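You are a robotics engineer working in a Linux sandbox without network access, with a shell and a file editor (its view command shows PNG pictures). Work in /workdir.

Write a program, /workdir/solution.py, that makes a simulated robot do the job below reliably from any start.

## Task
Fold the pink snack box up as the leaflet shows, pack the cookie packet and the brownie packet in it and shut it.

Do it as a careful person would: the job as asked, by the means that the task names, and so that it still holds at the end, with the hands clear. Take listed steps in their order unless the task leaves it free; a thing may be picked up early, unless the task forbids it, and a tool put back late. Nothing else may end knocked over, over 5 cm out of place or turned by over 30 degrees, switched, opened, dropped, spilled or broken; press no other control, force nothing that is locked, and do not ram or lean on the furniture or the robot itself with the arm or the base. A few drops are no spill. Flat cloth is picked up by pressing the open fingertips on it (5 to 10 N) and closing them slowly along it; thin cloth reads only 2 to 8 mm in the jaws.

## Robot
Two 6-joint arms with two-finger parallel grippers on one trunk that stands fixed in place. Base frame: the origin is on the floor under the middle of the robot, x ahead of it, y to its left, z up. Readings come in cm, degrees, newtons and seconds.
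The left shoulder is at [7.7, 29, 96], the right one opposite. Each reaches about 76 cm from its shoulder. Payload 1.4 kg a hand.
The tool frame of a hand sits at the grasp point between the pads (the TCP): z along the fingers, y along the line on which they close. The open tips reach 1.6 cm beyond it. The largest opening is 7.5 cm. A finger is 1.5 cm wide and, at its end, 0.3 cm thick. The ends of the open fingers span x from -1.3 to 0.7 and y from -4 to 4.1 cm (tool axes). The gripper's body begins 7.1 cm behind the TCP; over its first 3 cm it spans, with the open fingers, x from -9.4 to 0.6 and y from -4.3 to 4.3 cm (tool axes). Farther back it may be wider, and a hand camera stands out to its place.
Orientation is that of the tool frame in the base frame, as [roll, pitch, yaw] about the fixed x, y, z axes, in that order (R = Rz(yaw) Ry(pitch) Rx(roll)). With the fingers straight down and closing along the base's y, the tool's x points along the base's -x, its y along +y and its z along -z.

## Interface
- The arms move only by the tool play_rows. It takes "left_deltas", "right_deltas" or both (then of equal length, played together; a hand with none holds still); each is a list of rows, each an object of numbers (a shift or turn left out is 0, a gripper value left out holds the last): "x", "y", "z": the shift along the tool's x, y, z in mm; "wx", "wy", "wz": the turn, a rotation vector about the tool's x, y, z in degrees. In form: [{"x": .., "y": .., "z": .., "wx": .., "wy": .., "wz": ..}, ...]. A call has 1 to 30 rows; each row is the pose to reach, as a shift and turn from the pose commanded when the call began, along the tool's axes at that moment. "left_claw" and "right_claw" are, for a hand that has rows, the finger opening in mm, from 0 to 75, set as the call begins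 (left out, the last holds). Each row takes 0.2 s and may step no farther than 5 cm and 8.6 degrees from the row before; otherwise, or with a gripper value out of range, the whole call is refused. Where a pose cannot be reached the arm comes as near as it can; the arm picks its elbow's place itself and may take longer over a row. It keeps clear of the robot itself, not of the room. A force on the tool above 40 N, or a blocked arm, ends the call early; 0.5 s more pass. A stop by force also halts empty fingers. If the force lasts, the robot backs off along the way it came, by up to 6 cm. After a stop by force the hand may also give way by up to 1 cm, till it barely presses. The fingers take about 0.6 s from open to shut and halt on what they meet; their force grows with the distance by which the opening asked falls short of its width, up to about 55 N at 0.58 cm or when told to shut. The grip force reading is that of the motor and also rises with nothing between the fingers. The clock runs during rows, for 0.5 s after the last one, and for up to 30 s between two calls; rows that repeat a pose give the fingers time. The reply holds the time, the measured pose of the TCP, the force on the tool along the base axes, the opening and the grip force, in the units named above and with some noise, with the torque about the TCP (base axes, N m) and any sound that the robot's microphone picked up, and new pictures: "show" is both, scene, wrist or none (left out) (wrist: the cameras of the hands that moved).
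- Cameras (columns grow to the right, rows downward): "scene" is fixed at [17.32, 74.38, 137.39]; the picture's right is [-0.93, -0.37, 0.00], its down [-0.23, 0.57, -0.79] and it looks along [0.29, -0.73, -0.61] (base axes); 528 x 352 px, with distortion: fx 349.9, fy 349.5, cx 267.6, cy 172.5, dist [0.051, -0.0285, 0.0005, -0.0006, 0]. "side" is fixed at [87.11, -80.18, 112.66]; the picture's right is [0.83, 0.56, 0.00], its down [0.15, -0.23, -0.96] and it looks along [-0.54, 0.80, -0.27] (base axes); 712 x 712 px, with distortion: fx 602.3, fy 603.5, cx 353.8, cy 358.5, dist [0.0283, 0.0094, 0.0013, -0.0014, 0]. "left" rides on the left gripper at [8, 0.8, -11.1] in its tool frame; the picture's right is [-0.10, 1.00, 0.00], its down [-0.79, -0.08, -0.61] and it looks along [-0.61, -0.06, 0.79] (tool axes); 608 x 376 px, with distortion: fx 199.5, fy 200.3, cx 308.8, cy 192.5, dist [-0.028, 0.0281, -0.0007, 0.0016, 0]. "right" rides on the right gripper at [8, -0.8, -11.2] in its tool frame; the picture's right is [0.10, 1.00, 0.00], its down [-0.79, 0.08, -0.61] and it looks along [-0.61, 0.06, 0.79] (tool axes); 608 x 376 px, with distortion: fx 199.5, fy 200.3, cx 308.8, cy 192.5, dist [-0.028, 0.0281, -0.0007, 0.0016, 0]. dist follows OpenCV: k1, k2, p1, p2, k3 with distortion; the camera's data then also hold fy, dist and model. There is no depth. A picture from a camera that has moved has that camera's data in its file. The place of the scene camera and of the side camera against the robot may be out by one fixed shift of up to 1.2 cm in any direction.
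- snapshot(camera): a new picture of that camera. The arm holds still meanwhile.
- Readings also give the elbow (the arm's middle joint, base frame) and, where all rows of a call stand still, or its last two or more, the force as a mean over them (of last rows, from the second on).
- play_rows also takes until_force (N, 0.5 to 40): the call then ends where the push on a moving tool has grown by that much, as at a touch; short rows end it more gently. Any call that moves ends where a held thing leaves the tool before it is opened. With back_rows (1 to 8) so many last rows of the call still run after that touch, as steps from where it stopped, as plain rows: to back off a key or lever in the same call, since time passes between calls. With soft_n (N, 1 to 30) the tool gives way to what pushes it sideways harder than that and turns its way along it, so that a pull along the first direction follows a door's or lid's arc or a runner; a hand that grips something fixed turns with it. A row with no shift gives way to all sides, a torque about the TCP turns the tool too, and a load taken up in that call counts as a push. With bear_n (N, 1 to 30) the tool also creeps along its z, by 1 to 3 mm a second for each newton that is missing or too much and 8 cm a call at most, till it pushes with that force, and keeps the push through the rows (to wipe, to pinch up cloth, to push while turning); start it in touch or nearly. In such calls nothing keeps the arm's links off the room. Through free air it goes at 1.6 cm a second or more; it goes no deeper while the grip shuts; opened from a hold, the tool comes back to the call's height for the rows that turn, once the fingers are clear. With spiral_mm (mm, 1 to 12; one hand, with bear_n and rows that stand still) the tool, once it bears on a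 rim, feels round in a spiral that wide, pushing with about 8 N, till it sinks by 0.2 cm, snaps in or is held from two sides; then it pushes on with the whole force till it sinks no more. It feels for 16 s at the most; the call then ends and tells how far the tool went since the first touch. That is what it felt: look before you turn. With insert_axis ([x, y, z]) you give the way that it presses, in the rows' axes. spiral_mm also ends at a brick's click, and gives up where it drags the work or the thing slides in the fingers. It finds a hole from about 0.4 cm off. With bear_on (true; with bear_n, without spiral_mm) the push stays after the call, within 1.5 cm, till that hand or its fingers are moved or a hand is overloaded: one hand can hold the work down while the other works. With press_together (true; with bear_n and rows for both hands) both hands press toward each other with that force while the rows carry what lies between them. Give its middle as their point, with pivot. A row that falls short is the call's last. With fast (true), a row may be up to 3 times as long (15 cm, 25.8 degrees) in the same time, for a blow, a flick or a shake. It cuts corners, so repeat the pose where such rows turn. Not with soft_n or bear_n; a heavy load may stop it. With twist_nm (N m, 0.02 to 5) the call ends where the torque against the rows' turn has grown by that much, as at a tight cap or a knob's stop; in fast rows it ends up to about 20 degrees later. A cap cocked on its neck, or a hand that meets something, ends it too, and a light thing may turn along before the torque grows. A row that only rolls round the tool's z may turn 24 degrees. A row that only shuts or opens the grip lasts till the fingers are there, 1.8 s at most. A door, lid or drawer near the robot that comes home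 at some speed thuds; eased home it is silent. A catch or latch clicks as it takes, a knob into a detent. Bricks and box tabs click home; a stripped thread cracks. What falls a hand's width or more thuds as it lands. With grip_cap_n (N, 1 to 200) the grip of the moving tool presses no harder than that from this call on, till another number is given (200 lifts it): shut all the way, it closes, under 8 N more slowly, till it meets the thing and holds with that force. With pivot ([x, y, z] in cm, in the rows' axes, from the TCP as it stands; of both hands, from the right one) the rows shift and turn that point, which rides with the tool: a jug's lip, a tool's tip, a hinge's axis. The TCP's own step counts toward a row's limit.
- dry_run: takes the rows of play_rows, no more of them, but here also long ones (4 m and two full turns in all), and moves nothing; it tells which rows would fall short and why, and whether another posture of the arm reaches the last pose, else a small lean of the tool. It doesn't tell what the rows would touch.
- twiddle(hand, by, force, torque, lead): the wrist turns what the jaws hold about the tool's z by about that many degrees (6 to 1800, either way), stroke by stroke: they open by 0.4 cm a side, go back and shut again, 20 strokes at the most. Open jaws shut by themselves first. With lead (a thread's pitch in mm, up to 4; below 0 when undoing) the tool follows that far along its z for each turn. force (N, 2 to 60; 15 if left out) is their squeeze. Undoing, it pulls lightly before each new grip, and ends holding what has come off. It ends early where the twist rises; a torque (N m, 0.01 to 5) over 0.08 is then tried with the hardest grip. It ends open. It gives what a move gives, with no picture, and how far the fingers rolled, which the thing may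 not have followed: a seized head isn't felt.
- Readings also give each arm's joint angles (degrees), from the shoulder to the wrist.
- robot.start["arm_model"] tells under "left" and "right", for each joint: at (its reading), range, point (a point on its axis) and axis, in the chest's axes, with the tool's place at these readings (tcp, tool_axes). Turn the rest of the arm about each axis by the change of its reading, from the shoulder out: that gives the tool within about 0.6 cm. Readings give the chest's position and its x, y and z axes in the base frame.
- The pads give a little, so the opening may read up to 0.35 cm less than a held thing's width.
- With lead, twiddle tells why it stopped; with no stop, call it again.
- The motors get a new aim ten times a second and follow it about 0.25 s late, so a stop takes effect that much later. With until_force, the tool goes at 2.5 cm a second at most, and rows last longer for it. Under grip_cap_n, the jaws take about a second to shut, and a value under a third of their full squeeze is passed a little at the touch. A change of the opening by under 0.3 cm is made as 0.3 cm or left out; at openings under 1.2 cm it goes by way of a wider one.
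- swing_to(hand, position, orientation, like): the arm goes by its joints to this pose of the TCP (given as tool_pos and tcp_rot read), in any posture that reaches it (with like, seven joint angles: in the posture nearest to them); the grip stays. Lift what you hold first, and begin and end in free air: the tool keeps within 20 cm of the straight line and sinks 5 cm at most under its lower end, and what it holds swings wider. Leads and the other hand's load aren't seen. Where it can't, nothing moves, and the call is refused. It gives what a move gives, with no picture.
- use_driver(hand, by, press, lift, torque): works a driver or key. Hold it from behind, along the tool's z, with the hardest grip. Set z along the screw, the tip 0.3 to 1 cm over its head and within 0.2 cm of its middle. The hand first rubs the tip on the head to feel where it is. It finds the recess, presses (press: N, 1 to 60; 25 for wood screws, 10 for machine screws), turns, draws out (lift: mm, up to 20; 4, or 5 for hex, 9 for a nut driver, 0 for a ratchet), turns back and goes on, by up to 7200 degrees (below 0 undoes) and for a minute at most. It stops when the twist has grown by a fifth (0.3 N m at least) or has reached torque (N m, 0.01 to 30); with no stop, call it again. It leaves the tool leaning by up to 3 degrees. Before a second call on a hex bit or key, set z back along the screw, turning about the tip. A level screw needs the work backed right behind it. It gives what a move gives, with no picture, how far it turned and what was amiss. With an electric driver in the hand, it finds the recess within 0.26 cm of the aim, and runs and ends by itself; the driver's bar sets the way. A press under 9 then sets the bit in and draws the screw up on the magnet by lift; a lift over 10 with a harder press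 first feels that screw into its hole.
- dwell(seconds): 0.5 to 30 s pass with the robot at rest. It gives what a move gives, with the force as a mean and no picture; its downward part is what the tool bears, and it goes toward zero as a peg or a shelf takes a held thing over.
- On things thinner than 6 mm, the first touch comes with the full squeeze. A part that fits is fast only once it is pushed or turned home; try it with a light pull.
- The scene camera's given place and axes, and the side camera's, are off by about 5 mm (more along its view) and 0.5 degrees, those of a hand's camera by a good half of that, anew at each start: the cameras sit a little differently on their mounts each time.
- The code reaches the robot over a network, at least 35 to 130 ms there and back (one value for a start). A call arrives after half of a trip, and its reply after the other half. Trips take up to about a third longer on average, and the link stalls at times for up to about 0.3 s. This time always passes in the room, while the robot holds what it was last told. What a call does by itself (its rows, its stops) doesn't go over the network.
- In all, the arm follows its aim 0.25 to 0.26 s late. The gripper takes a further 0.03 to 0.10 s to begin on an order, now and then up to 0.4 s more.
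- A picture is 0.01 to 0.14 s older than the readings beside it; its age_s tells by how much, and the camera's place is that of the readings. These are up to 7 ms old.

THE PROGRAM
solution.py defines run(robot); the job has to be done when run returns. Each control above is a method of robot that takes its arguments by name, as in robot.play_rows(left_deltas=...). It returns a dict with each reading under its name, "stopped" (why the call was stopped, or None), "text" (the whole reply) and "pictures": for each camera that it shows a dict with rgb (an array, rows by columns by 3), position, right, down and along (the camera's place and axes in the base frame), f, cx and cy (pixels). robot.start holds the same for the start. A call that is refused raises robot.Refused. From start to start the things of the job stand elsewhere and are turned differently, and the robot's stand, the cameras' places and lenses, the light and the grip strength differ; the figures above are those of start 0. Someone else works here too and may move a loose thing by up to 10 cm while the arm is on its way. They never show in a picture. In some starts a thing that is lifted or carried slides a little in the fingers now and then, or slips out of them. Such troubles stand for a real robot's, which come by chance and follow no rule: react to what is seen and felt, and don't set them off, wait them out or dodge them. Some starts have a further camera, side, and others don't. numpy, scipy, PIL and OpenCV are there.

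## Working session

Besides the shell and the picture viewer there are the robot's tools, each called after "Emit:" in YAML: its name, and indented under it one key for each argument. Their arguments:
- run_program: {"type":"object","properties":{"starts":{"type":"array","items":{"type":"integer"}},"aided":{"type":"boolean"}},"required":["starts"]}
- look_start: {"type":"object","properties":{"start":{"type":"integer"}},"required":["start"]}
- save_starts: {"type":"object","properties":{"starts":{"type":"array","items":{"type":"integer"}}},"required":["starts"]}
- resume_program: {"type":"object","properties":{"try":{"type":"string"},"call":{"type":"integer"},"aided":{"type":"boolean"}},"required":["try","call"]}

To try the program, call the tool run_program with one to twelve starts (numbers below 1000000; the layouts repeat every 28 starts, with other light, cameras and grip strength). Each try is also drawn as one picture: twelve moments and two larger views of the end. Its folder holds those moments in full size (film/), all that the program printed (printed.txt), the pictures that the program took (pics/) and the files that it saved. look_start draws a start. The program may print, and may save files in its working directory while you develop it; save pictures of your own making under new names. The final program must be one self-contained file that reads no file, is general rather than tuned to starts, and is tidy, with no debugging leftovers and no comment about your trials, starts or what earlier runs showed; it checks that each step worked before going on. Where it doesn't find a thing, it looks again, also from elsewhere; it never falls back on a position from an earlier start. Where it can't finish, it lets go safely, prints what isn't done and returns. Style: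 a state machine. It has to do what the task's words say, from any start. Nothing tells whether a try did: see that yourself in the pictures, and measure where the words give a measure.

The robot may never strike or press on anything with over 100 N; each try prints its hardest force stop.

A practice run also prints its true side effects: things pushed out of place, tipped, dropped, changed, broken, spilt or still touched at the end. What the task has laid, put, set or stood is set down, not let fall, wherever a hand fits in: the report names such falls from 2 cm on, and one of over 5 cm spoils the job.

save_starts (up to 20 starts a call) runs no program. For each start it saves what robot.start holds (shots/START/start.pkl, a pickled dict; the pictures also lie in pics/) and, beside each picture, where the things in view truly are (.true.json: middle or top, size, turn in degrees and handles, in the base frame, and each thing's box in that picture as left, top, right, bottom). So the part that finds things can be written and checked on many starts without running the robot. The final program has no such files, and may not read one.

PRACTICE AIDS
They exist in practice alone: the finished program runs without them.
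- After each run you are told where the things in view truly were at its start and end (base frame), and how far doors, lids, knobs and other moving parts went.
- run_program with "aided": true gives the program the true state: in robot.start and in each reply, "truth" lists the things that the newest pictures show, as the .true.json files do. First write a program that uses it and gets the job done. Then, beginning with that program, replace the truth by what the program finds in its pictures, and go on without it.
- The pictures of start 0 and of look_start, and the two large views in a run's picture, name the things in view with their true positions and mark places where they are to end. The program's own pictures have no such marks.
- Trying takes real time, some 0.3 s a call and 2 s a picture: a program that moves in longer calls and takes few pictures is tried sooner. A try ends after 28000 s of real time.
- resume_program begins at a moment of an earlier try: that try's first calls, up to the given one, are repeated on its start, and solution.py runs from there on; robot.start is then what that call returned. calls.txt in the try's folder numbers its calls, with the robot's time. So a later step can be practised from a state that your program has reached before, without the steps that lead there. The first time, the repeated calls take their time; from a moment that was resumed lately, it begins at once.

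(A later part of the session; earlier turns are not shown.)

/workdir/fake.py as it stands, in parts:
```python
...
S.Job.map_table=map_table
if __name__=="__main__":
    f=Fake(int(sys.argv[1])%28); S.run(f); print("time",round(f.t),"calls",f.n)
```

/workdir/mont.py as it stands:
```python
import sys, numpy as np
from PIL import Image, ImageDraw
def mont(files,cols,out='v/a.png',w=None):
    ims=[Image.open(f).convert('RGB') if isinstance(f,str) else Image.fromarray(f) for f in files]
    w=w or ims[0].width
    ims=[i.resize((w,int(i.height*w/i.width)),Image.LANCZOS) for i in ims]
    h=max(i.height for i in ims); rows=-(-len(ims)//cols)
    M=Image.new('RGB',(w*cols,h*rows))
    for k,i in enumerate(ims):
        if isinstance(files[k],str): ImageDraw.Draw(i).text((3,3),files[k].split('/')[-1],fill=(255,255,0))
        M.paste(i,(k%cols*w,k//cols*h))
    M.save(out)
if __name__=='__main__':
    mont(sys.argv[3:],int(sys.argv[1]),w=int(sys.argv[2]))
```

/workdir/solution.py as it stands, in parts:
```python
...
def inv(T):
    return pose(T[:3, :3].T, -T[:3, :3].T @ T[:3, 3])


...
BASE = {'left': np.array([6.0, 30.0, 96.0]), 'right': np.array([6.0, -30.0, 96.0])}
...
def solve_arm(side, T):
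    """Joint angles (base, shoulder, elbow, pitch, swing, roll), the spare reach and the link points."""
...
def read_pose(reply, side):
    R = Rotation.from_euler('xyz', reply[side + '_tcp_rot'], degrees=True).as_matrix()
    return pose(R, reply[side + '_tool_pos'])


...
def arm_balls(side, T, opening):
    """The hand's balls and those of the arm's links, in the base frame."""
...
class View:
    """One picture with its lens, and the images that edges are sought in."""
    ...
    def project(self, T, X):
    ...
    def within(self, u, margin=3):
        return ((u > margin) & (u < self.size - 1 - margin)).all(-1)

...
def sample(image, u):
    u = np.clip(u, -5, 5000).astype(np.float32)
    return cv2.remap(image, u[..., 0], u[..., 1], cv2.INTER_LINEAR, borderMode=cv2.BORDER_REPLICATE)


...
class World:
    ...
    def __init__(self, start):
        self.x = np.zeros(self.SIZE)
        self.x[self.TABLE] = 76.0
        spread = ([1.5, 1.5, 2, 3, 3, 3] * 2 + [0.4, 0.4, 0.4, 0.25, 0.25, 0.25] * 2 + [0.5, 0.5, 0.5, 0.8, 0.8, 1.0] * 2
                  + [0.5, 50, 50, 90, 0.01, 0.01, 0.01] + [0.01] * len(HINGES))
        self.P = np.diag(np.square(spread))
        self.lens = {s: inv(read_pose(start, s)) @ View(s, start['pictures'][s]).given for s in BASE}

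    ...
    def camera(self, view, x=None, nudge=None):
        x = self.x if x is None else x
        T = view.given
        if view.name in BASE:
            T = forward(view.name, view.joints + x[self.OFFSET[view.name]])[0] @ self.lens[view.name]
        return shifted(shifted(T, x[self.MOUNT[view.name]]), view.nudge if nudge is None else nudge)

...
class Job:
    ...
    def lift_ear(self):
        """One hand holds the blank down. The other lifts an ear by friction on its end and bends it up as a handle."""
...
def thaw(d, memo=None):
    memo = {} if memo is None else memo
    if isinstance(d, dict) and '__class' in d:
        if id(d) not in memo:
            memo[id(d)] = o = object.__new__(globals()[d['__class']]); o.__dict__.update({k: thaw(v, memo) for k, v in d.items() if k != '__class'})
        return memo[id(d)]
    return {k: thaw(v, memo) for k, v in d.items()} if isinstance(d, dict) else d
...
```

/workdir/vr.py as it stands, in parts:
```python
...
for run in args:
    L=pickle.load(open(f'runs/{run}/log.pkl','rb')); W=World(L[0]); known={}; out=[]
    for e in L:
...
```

```bash
cd /workdir; for s in 1 8; do echo "--- $s"; cut -c1-170 runs/034_start$s/out.txt | sed 's/co=[^ ]* //; s/br=[^ ]* //' | head -62 | tail -50; done
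```

```text
--- 1
edge 27.0
== 19 t42 c12 -> lift_ear box=52.3,18.4,7
plan_ear ('ear_fL', 'right') 1.67 [ 0.11  0.5  -0.86] holder [ 2.57 -0.76  0.4 ] [ 0.12 -0.17 -0.98]
22 look  r 0.93 n167 d -0.5,-0.2,-0.2  
25 press l 1.4,-0.1,0.1 F 0,-0,-15 w 0.0 
27 look  r 0.87 n130 d -0.6,-0.1,-0.1  
32 touch -0.12 r -14.7,-8.3,0.1 F 1,2,-4 w 4.99 
33 push r -13.7,-8.4,0.2 F 3,0,-1 w 5.03 
34 lift r -11.0,-8.2,4.6 F 0,-1,-0 w 4.99 efL=4
35 off r -14.6,-8.6,0.7 F -0,0,0 w 4.99 
37 stand r -6.8,-8.2,4.5 F -0,-0,-0 w 4.99 
40 look  r 0.94 n162 d -0.6,-0.2,-0.2  
== 41 t88 c17 -> lift_ear efL=4 box=52.3,18.4,7
plan_ear ('ear_fL', 'right') 1.65 [ 0.11  0.5  -0.86] holder [ 6.05 -4.25  0.52] [ 0.21 -0.31 -0.93]
44 look  r 0.92 n168 d -0.6,-0.1,-0.3  
46 press l 5.2,-3.9,0.1 F 0,1,-12 w 0.0 
48 look  r 0.90 n126 d -0.6,-0.1,-0.1  
54 touch -0.12 r -14.7,-8.4,0.1 F 1,2,-4 w 4.99 
55 push r -13.7,-8.4,0.2 F 3,0,-1 w 5.03 
56 lift r -11.5,-8.3,4.5 F 1,-0,-0 w 4.99 efL=55
57 off r -14.7,-8.6,0.8 F 0,1,-0 w 4.99 efL=25
59 stand r -7.3,-8.2,4.4 F 1,0,-0 w 4.99 efL=104
62 look  r 0.96 n169 d -0.6,-0.2,-0.2  
== 63 t133 c22 -> place_blank efL=56 box=52.3,18.4,7
way [52. 18.  7.] -> [  40.   17. -108.] 14 381.9 5.4 0.2
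 plan place_blank l cost 1.5 worst 11/13 1.5 strain 1.5 ball 0 gap 1.2 ear_fL [ -21   31  141  -34   77 -113]
place ear_fL left [ 0.87 -0.5   0.  ] 85 True 15 15 1.54
66 look  l 0.92 n89 d -0.6,-0.2,-0.4  
70 round l -11.0,-8.8,3.6 F 0,0,0 w 2.61 
71 shut l -10.6,-8.9,3.8 F -1,1,1 w 0.2 efL=55 box=52.4,18.4,7
72 look  l 0.81 n90 d -0.5,-0.5,-0.5  
73 carried l -8.7,-8.6,4.2 F -0,0,0 w 0.2 efL=83 box=52.6,18.4,7
74 carried l -8.6,-9.0,4.5 F -0,1,-0 w 0.2 efL=84 box=40.8,17.2,-106
75 look  l 0.99 n130 d -0.6,-0.3,-0.9  
== 76 t162 c29 -> prop_lid efL=84 box=40.7,17.2,-106
78 carried l -8.9,-9.6,4.2 F 0,1,0 w 0.2 F=-3 efL=78 box=39.6,17.3,-105,t17,z79.0
79 under r 8.5,18.3,-5.0 F -0,-0,-0 w 6.98 
80 carried l -8.9,-9.4,4.3 F 0,1,1 w 0.2 F=0 wR=1 efL=86 box=39.7,17.4,-107,t10,z78.4
81 carried l -10.6,-9.5,3.9 F 0,0,-0 w 0.2 efL=63 box=39.5,17.6,-107,t9,z78.3
85 look  l 0.89 n174 d -0.3,-0.3,0.2  tip 7/9
== 86 t184 c34 -> raise_front oR=1 wR=1 efL=55 oL=2 box=39.5,17.6,-108,t9,z78.4
90 press l 0.1,-9.9,-1.2 F -0,0,-14 w 0.0 oR=0 wR=2 oL=1 box=39.5,17.7,-106,t14,z78.2
91   >> heard: thud
91 tipped 88 r 10.5,-3.9,22.5 F -1,-1,-0 w 6.98 box=36.5,57.5,44,t16,z5.5
96 look  l 0.00 n32 d 2.6,-40.2,-151.8 F=41 efL=57 tip 8/16
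== 97 t226 c49 -> raise_back box=36.5,57.5,44,t16,z5.5
99 press l -4.9,-3.4,-0.7 F -1,1,-16 w 0.0 
100 look  l 0.00 n17 d 2.7,-40.2,-151.8 F=41 B=12 efL=57 
 plan raise_back r cost 5.1 worst 0/16 3.8 strain 0.0 ball 20 gap -0.7 other [ 21  60  84 -20 132  66]
102 forked r 8.9,-0.6,10.1 F -1,-0,-0 w 6.98 
--- 8
edge 32.0
== 26 t54 c16 -> lift_ear box=48.5,16.5,-88
plan_ear ('ear_fL', 'left') 0.12 [ 0.12  0.   -0.99] holder [ 5.67 -7.59  0.4 ] [ 0.2   0.04 -0.98]
28 look  l 0.92 n141 d -1.2,1.1,0.5  
33 press r 6.0,-8.2,0.2 F -0,0,-10 w 0.0 
35 look  l 0.90 n110 d -1.1,1.1,0.7  
41 touch 0.04 l -14.8,-8.0,-0.0 F -0,0,-5 w 4.98 
42 push l -14.4,-8.0,0.1 F 4,-0,-1 w 5.03 
43 lift l -12.1,-8.0,4.4 F 2,-0,-1 w 5.03 efL=45
44 off l -14.7,-8.2,0.6 F -0,-0,1 w 5.0 efL=19
46 stand l -7.4,-8.3,4.0 F 1,-0,1 w 5.01 efL=101
49 look  l 0.92 n119 d -1.2,1.1,0.8  
== 50 t96 c20 -> place_blank efL=54 box=48.5,16.5,-88
way [ 47.  18. -87.] -> [  42.   13. -112.] 3 20.9 2.9 0.0
place ear_fL left [0.9  0.44 0.  ] 85 True 4 4 0.19
53 look  l 0.89 n125 d -1.2,1.0,1.1  
55 round l -11.0,-8.7,3.7 F -0,0,0 w 2.6 
56 shut l -11.0,-8.6,3.8 F -0,0,-0 w 0.21 
57 look  l 0.88 n140 d -1.3,0.8,0.9  
58 carried l -8.5,-8.4,5.0 F -1,-0,0 w 0.21 F=-1 efL=83 box=48.5,16.0,-88
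59 carried l -8.7,-8.1,5.1 F 1,-0,0 w 0.21 ebR=1 oR=1 efL=84 box=43.6,12.3,-112,t1,z76.3
60 look  l 0.88 n169 d -1.3,0.4,0.5  
== 61 t114 c23 -> prop_lid F=-1 ebR=1 oR=1 efL=84 box=43.6,12.3,-112,t1,z76.3
 plan prop_lid r cost 10.6 worst 11/30 4.4 strain 0.0 ball 18 gap -1.0 other [ 14  75  46  29 149  33]
63 carried l -9.0,-9.2,4.6 F 0,2,-2 w 0.21 F=-3 B=-1 efL=76 box=42.8,12.3,-110,t20,z78.7
64 under r 8.6,18.5,-4.4 F -2,-0,-1 w 7.01 
65 carried l -9.2,-8.6,4.9 F 0,-2,2 w 0.21 F=0 B=0 wR=2 efL=83 box=43.4,12.5,-113,t12,z78.3
66 carried l -11.3,-8.7,4.1 F 1,1,-1 w 0.21 F=-1 efL=60 box=43.5,12.6,-112,t11,z78.3
70 look  l 0.93 n137 d -1.0,0.4,1.3  tip 7/9
== 71 t135 c28 -> raise_front ebR=1 oR=1 wR=2 efL=54 oL=1 box=43.5,12.6,-113,t9,z78.3
73 press l -0.1,-9.8,-1.5 F -1,-2,-8 w 0.0 B=-1 oR=0 wR=1 oL=0 box=42.8,12.6,-110,t27,z79.6
74   >> heard: thud, thud
74 tipped 88 r 10.5,-3.5,22.4 F -3,-1,-0 w 7.01 box=43.6,19.4,74
79 look  l 0.13 n112 d -1.1,-6.4,174.3 F=41 efL=54 tip 8/0
== 80 t173 c43 -> raise_back box=43.6,19.4,74
82 press l -4.7,-3.4,-0.9 F -1,0,-14 w 0.0 
83 look  l 0.13 n46 d -1.1,-6.4,174.3 F=41 B=12 efL=54 
 plan raise_back r cost 6.5 worst 0/16 5.0 strain 0.0 ball 18 gap -1.2 other [ 14  75  46  26 150  36]
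85 forked r 9.5,-0.7,10.6 F -0,-0,-1 w 7.01 
90 look  l 0.00 n3 d -1.1,-6.4,174.3 F=41 B=62 efL=54 
== 91 t233 c74 -> set_back box=43.6,19.4,74
93 press l -15.6,1.2,-0.5 F -0,-0,-12 w 0.0 
96 half r 7.2,1.1,2.3 F -0,-1,-1 w 0.0 
98 held r 8.3,-0.4,0.1 F -3,1,-14 w 0.0 
101 look  r 0.12 n16 d -1.1,-6.4,174.3 F=41 B=90 ebR=-8 efL=54 ebL=-8 
== 102 t305 c110 -> take_front box=43.6,19.4,74
104 look  r 0.04 n112 d -1.1,-6.4,174.3 F=41 B=90 ebR=-8 efL=54 ebL=-8 
106 scooped r 4.7,-4.7,5.3 F -1,1,-2 w 4.48 
107 shut r 4.6,-4.7,5.3 F -1,1,-2 w 0.0 
SETBACK take_front the fingers have missed the card
```

```bash
cd /workdir && python3 mont.py 6 280 $(for s in 0 1 2 6 8 9 10 13 16 17 22 27; do echo runs/034_start$s/map$s.png; done); grep -h "spot\|edge" runs/034_start*/out.txt | paste - - - | cut -c1-150
```

```text
18 spot cookie r 0.65 [0.7 0.8 0.1] 0	18 spot brownie r 0.63 [0.7 1.2 0.1] 0	edge 27.5
18 spot cookie r 0.63 [-0.9  0.   0.3] -4	18 spot brownie r 0.48 [-0.5 -0.1  0.3] -4	edge 27.0
18 spot cookie r 0.62 [-1.   0.3  0.1] -3	18 spot brownie r 0.38 [-1.3  0.7  0.1] 9	edge 19.5
18 spot cookie r 0.56 [-0.6  0.7  0.1] 2	18 spot brownie r 0.31 [-0.7  1.   0.1] 2	edge 35.5
18 spot cookie r 0.61 [-0.7  0.5  0.1] 4	18 spot brownie r 0.35 [-0.8  0.8  0.1] -8	edge 25.5
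18 spot cookie r 0.57 [-0.4  0.6 -0. ] 0	18 spot brownie r 0.31 [-0.1  0.8 -0. ] 0	edge 25.5
18 spot cookie r 0.40 [-2.  -0.1  0. ] -3	18 spot brownie r 0.40 [-1.6 -0.3  0. ] -3	edge 28.5
18 spot cookie r 0.57 [-0.9  0.3  0.2] 2	18 spot brownie r 0.39 [-0.5  1.2  0.2] 2	edge 20.5
18 spot cookie r 0.62 [-0.8 -1.2  0.3] 2	18 spot brownie r 0.41 [-0.5 -0.6  0.3] 2	edge 29.5
18 spot cookie r 0.60 [-0.2  0.1  0.2] 3	18 spot brownie r 0.32 [0.2 0.8 0.2] 3	edge 26.5
18 spot cookie r 0.52 [-1.   1.1 -0. ] -6	18 spot brownie r 0.20 [-0.8  1.2 -0. ] -6	edge 32.0
18 spot cookie r 0.58 [ 0.6 -0.6  0.2] 1	18 spot brownie r 0.36 [ 0.4 -0.3  0.2] 1	edge 26.5
```

View /workdir/v/a.png

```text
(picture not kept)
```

```bash
cd /workdir && cat > t20.py <<'E'
import sys, pickle, numpy as np, cv2, solution as S
from solution import *
def load(run):
    L=pickle.load(open(f'runs/{run}/log.pkl','rb')); import glob
    f=sorted(glob.glob(f'runs/{run}/ck_*lift_ear.pkl'))[0]; state,n,j=pickle.load(open(f,'rb')); j=S.thaw(j); W=j.world; V=[]
    for e in L[:n+1]:
        for c,p in (e.get('pictures') or {}).items():
            if c=='side': continue
            v=View(c,p)
            if c in BASE: v.joints=solve_arm(c,v.given@inv(W.lens[c]))[0]
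            v.balls=e['balls'] if 'balls' in e else np.vstack([arm_balls(h,read_pose(e,h),7.5) for h in BASE])
            V.append(v)
    return j,W,V,L
if __name__=='__main__':
    rows=[]
    for run in sys.argv[1:]:
        j,W,V,L=load(run); k=2; tiles=[]
        xs=80-np.arange(70*k)/k; ys=55-np.arange(95*k)/k
        X=np.stack(np.broadcast_arrays(xs[:,None],ys[None,:],W.x[36]),-1)
        for v in V[:10]:
            u=v.project(W.camera(v),X); im=sample(v.rgb,u)*v.within(u,1)[...,None]; im=im.astype(np.uint8)
            for x in (30,40): im[(80-x)*k,::6]=(0,255,0)
            cv2.putText(im,v.name[0]+str(W.camera(v)[:3,3].round().astype(int)),(2,10),0,0.35,(255,255,0)); tiles.append(im[...,::-1])
        rows.append(np.hstack(tiles))
    cv2.imwrite('v/a.png',np.vstack(rows))
E
python3 t20.py 034_start8 034_start1 034_start13 034_start9 034_start10
```

```text
(no output)
```

View /workdir/v/a.png

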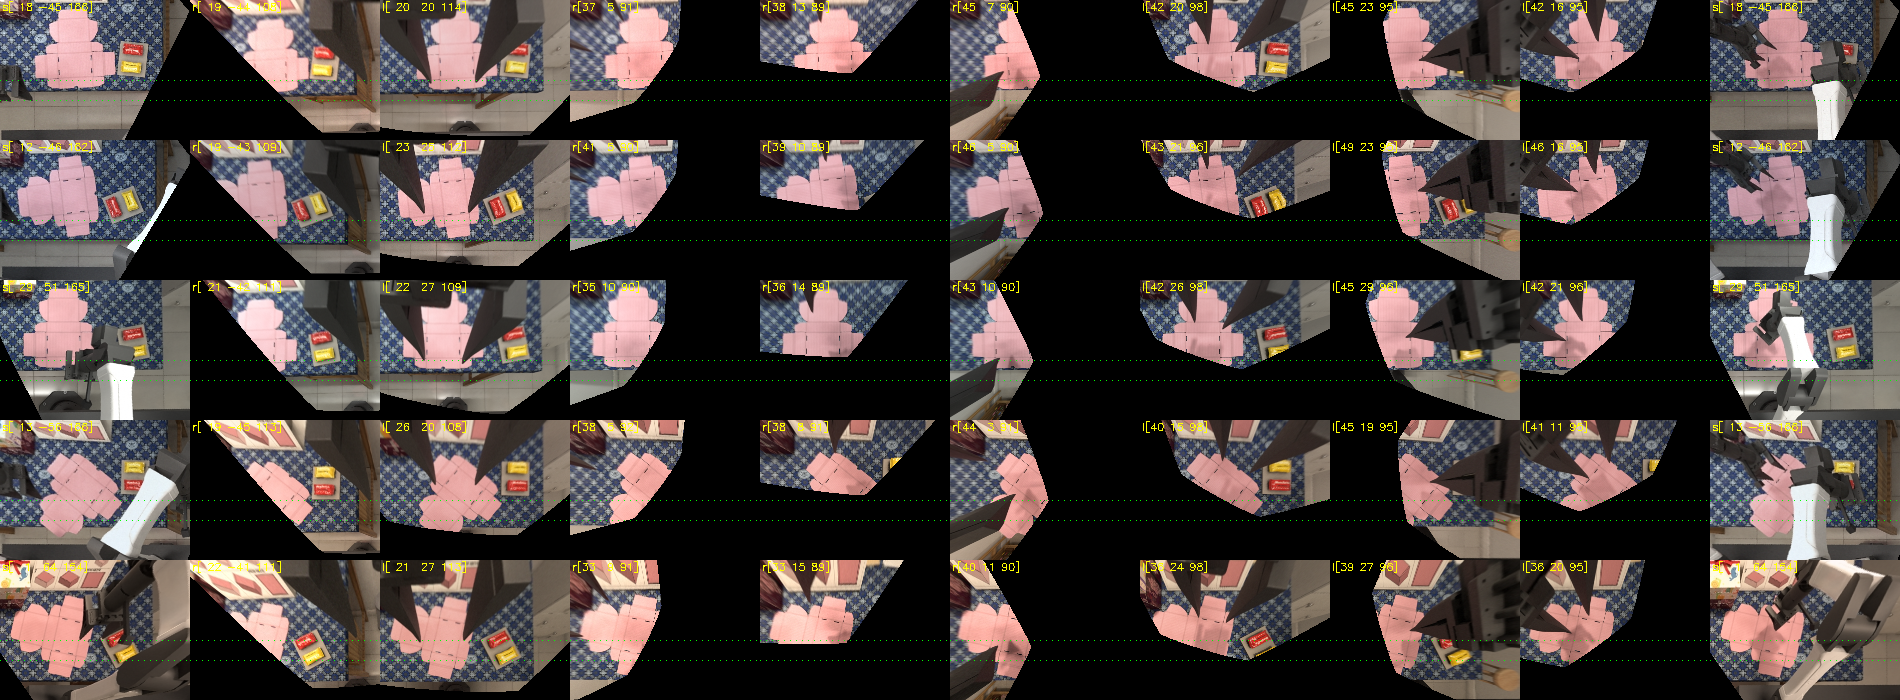

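```bash
cd /workdir && wc -l src/*.py && cat t20.py
```

```text
   365 src/arm.py
   128 src/dev.py
    25 src/dev0.py
     8 src/devv.py
  1224 src/job.py
   140 src/kin.py
   183 src/model.py
    67 src/rig0.py
   457 src/see.py
  2597 total
import sys, pickle, numpy as np, cv2, solution as S
from solution import *
def load(run):
    L=pickle.load(open(f'runs/{run}/log.pkl','rb')); import glob
    f=sorted(glob.glob(f'runs/{run}/ck_*lift_ear.pkl'))[0]; state,n,j=pickle.load(open(f,'rb')); j=S.thaw(j); W=j.world; V=[]
    for e in L[:n+1]:
        for c,p in (e.get('pictures') or {}).items():
            if c=='side': continue
            v=View(c,p)
            if c in BASE: v.joints=solve_arm(c,v.given@inv(W.lens[c]))[0]
            v.balls=e['balls'] if 'balls' in e else np.vstack([arm_balls(h,read_pose(e,h),7.5) for h in BASE])
            V.append(v)
    return j,W,V,L
if __name__=='__main__':
    rows=[]
    for run in sys.argv[1:]:
        j,W,V,L=load(run); k=2; tiles=[]
        xs=80-np.arange(70*k)/k; ys=55-np.arange(95*k)/k
        X=np.stack(np.broadcast_arrays(xs[:,None],ys[None,:],W.x[36]),-1)
        for v in V[:10]:
            u=v.project(W.camera(v),X); im=sample(v.rgb,u)*v.within(u,1)[...,None]; im=im.astype(np.uint8)
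            for x in (30,40): im[(80-x)*k,::6]=(0,255,0)
            cv2.putText(im,v.name[0]+str(W.camera(v)[:3,3].round().astype(int)),(2,10),0,0.35,(255,255,0)); tiles.append(im[...,::-1])
        rows.append(np.hstack(tiles))
    cv2.imwrite('v/a.png',np.vstack(rows))
```

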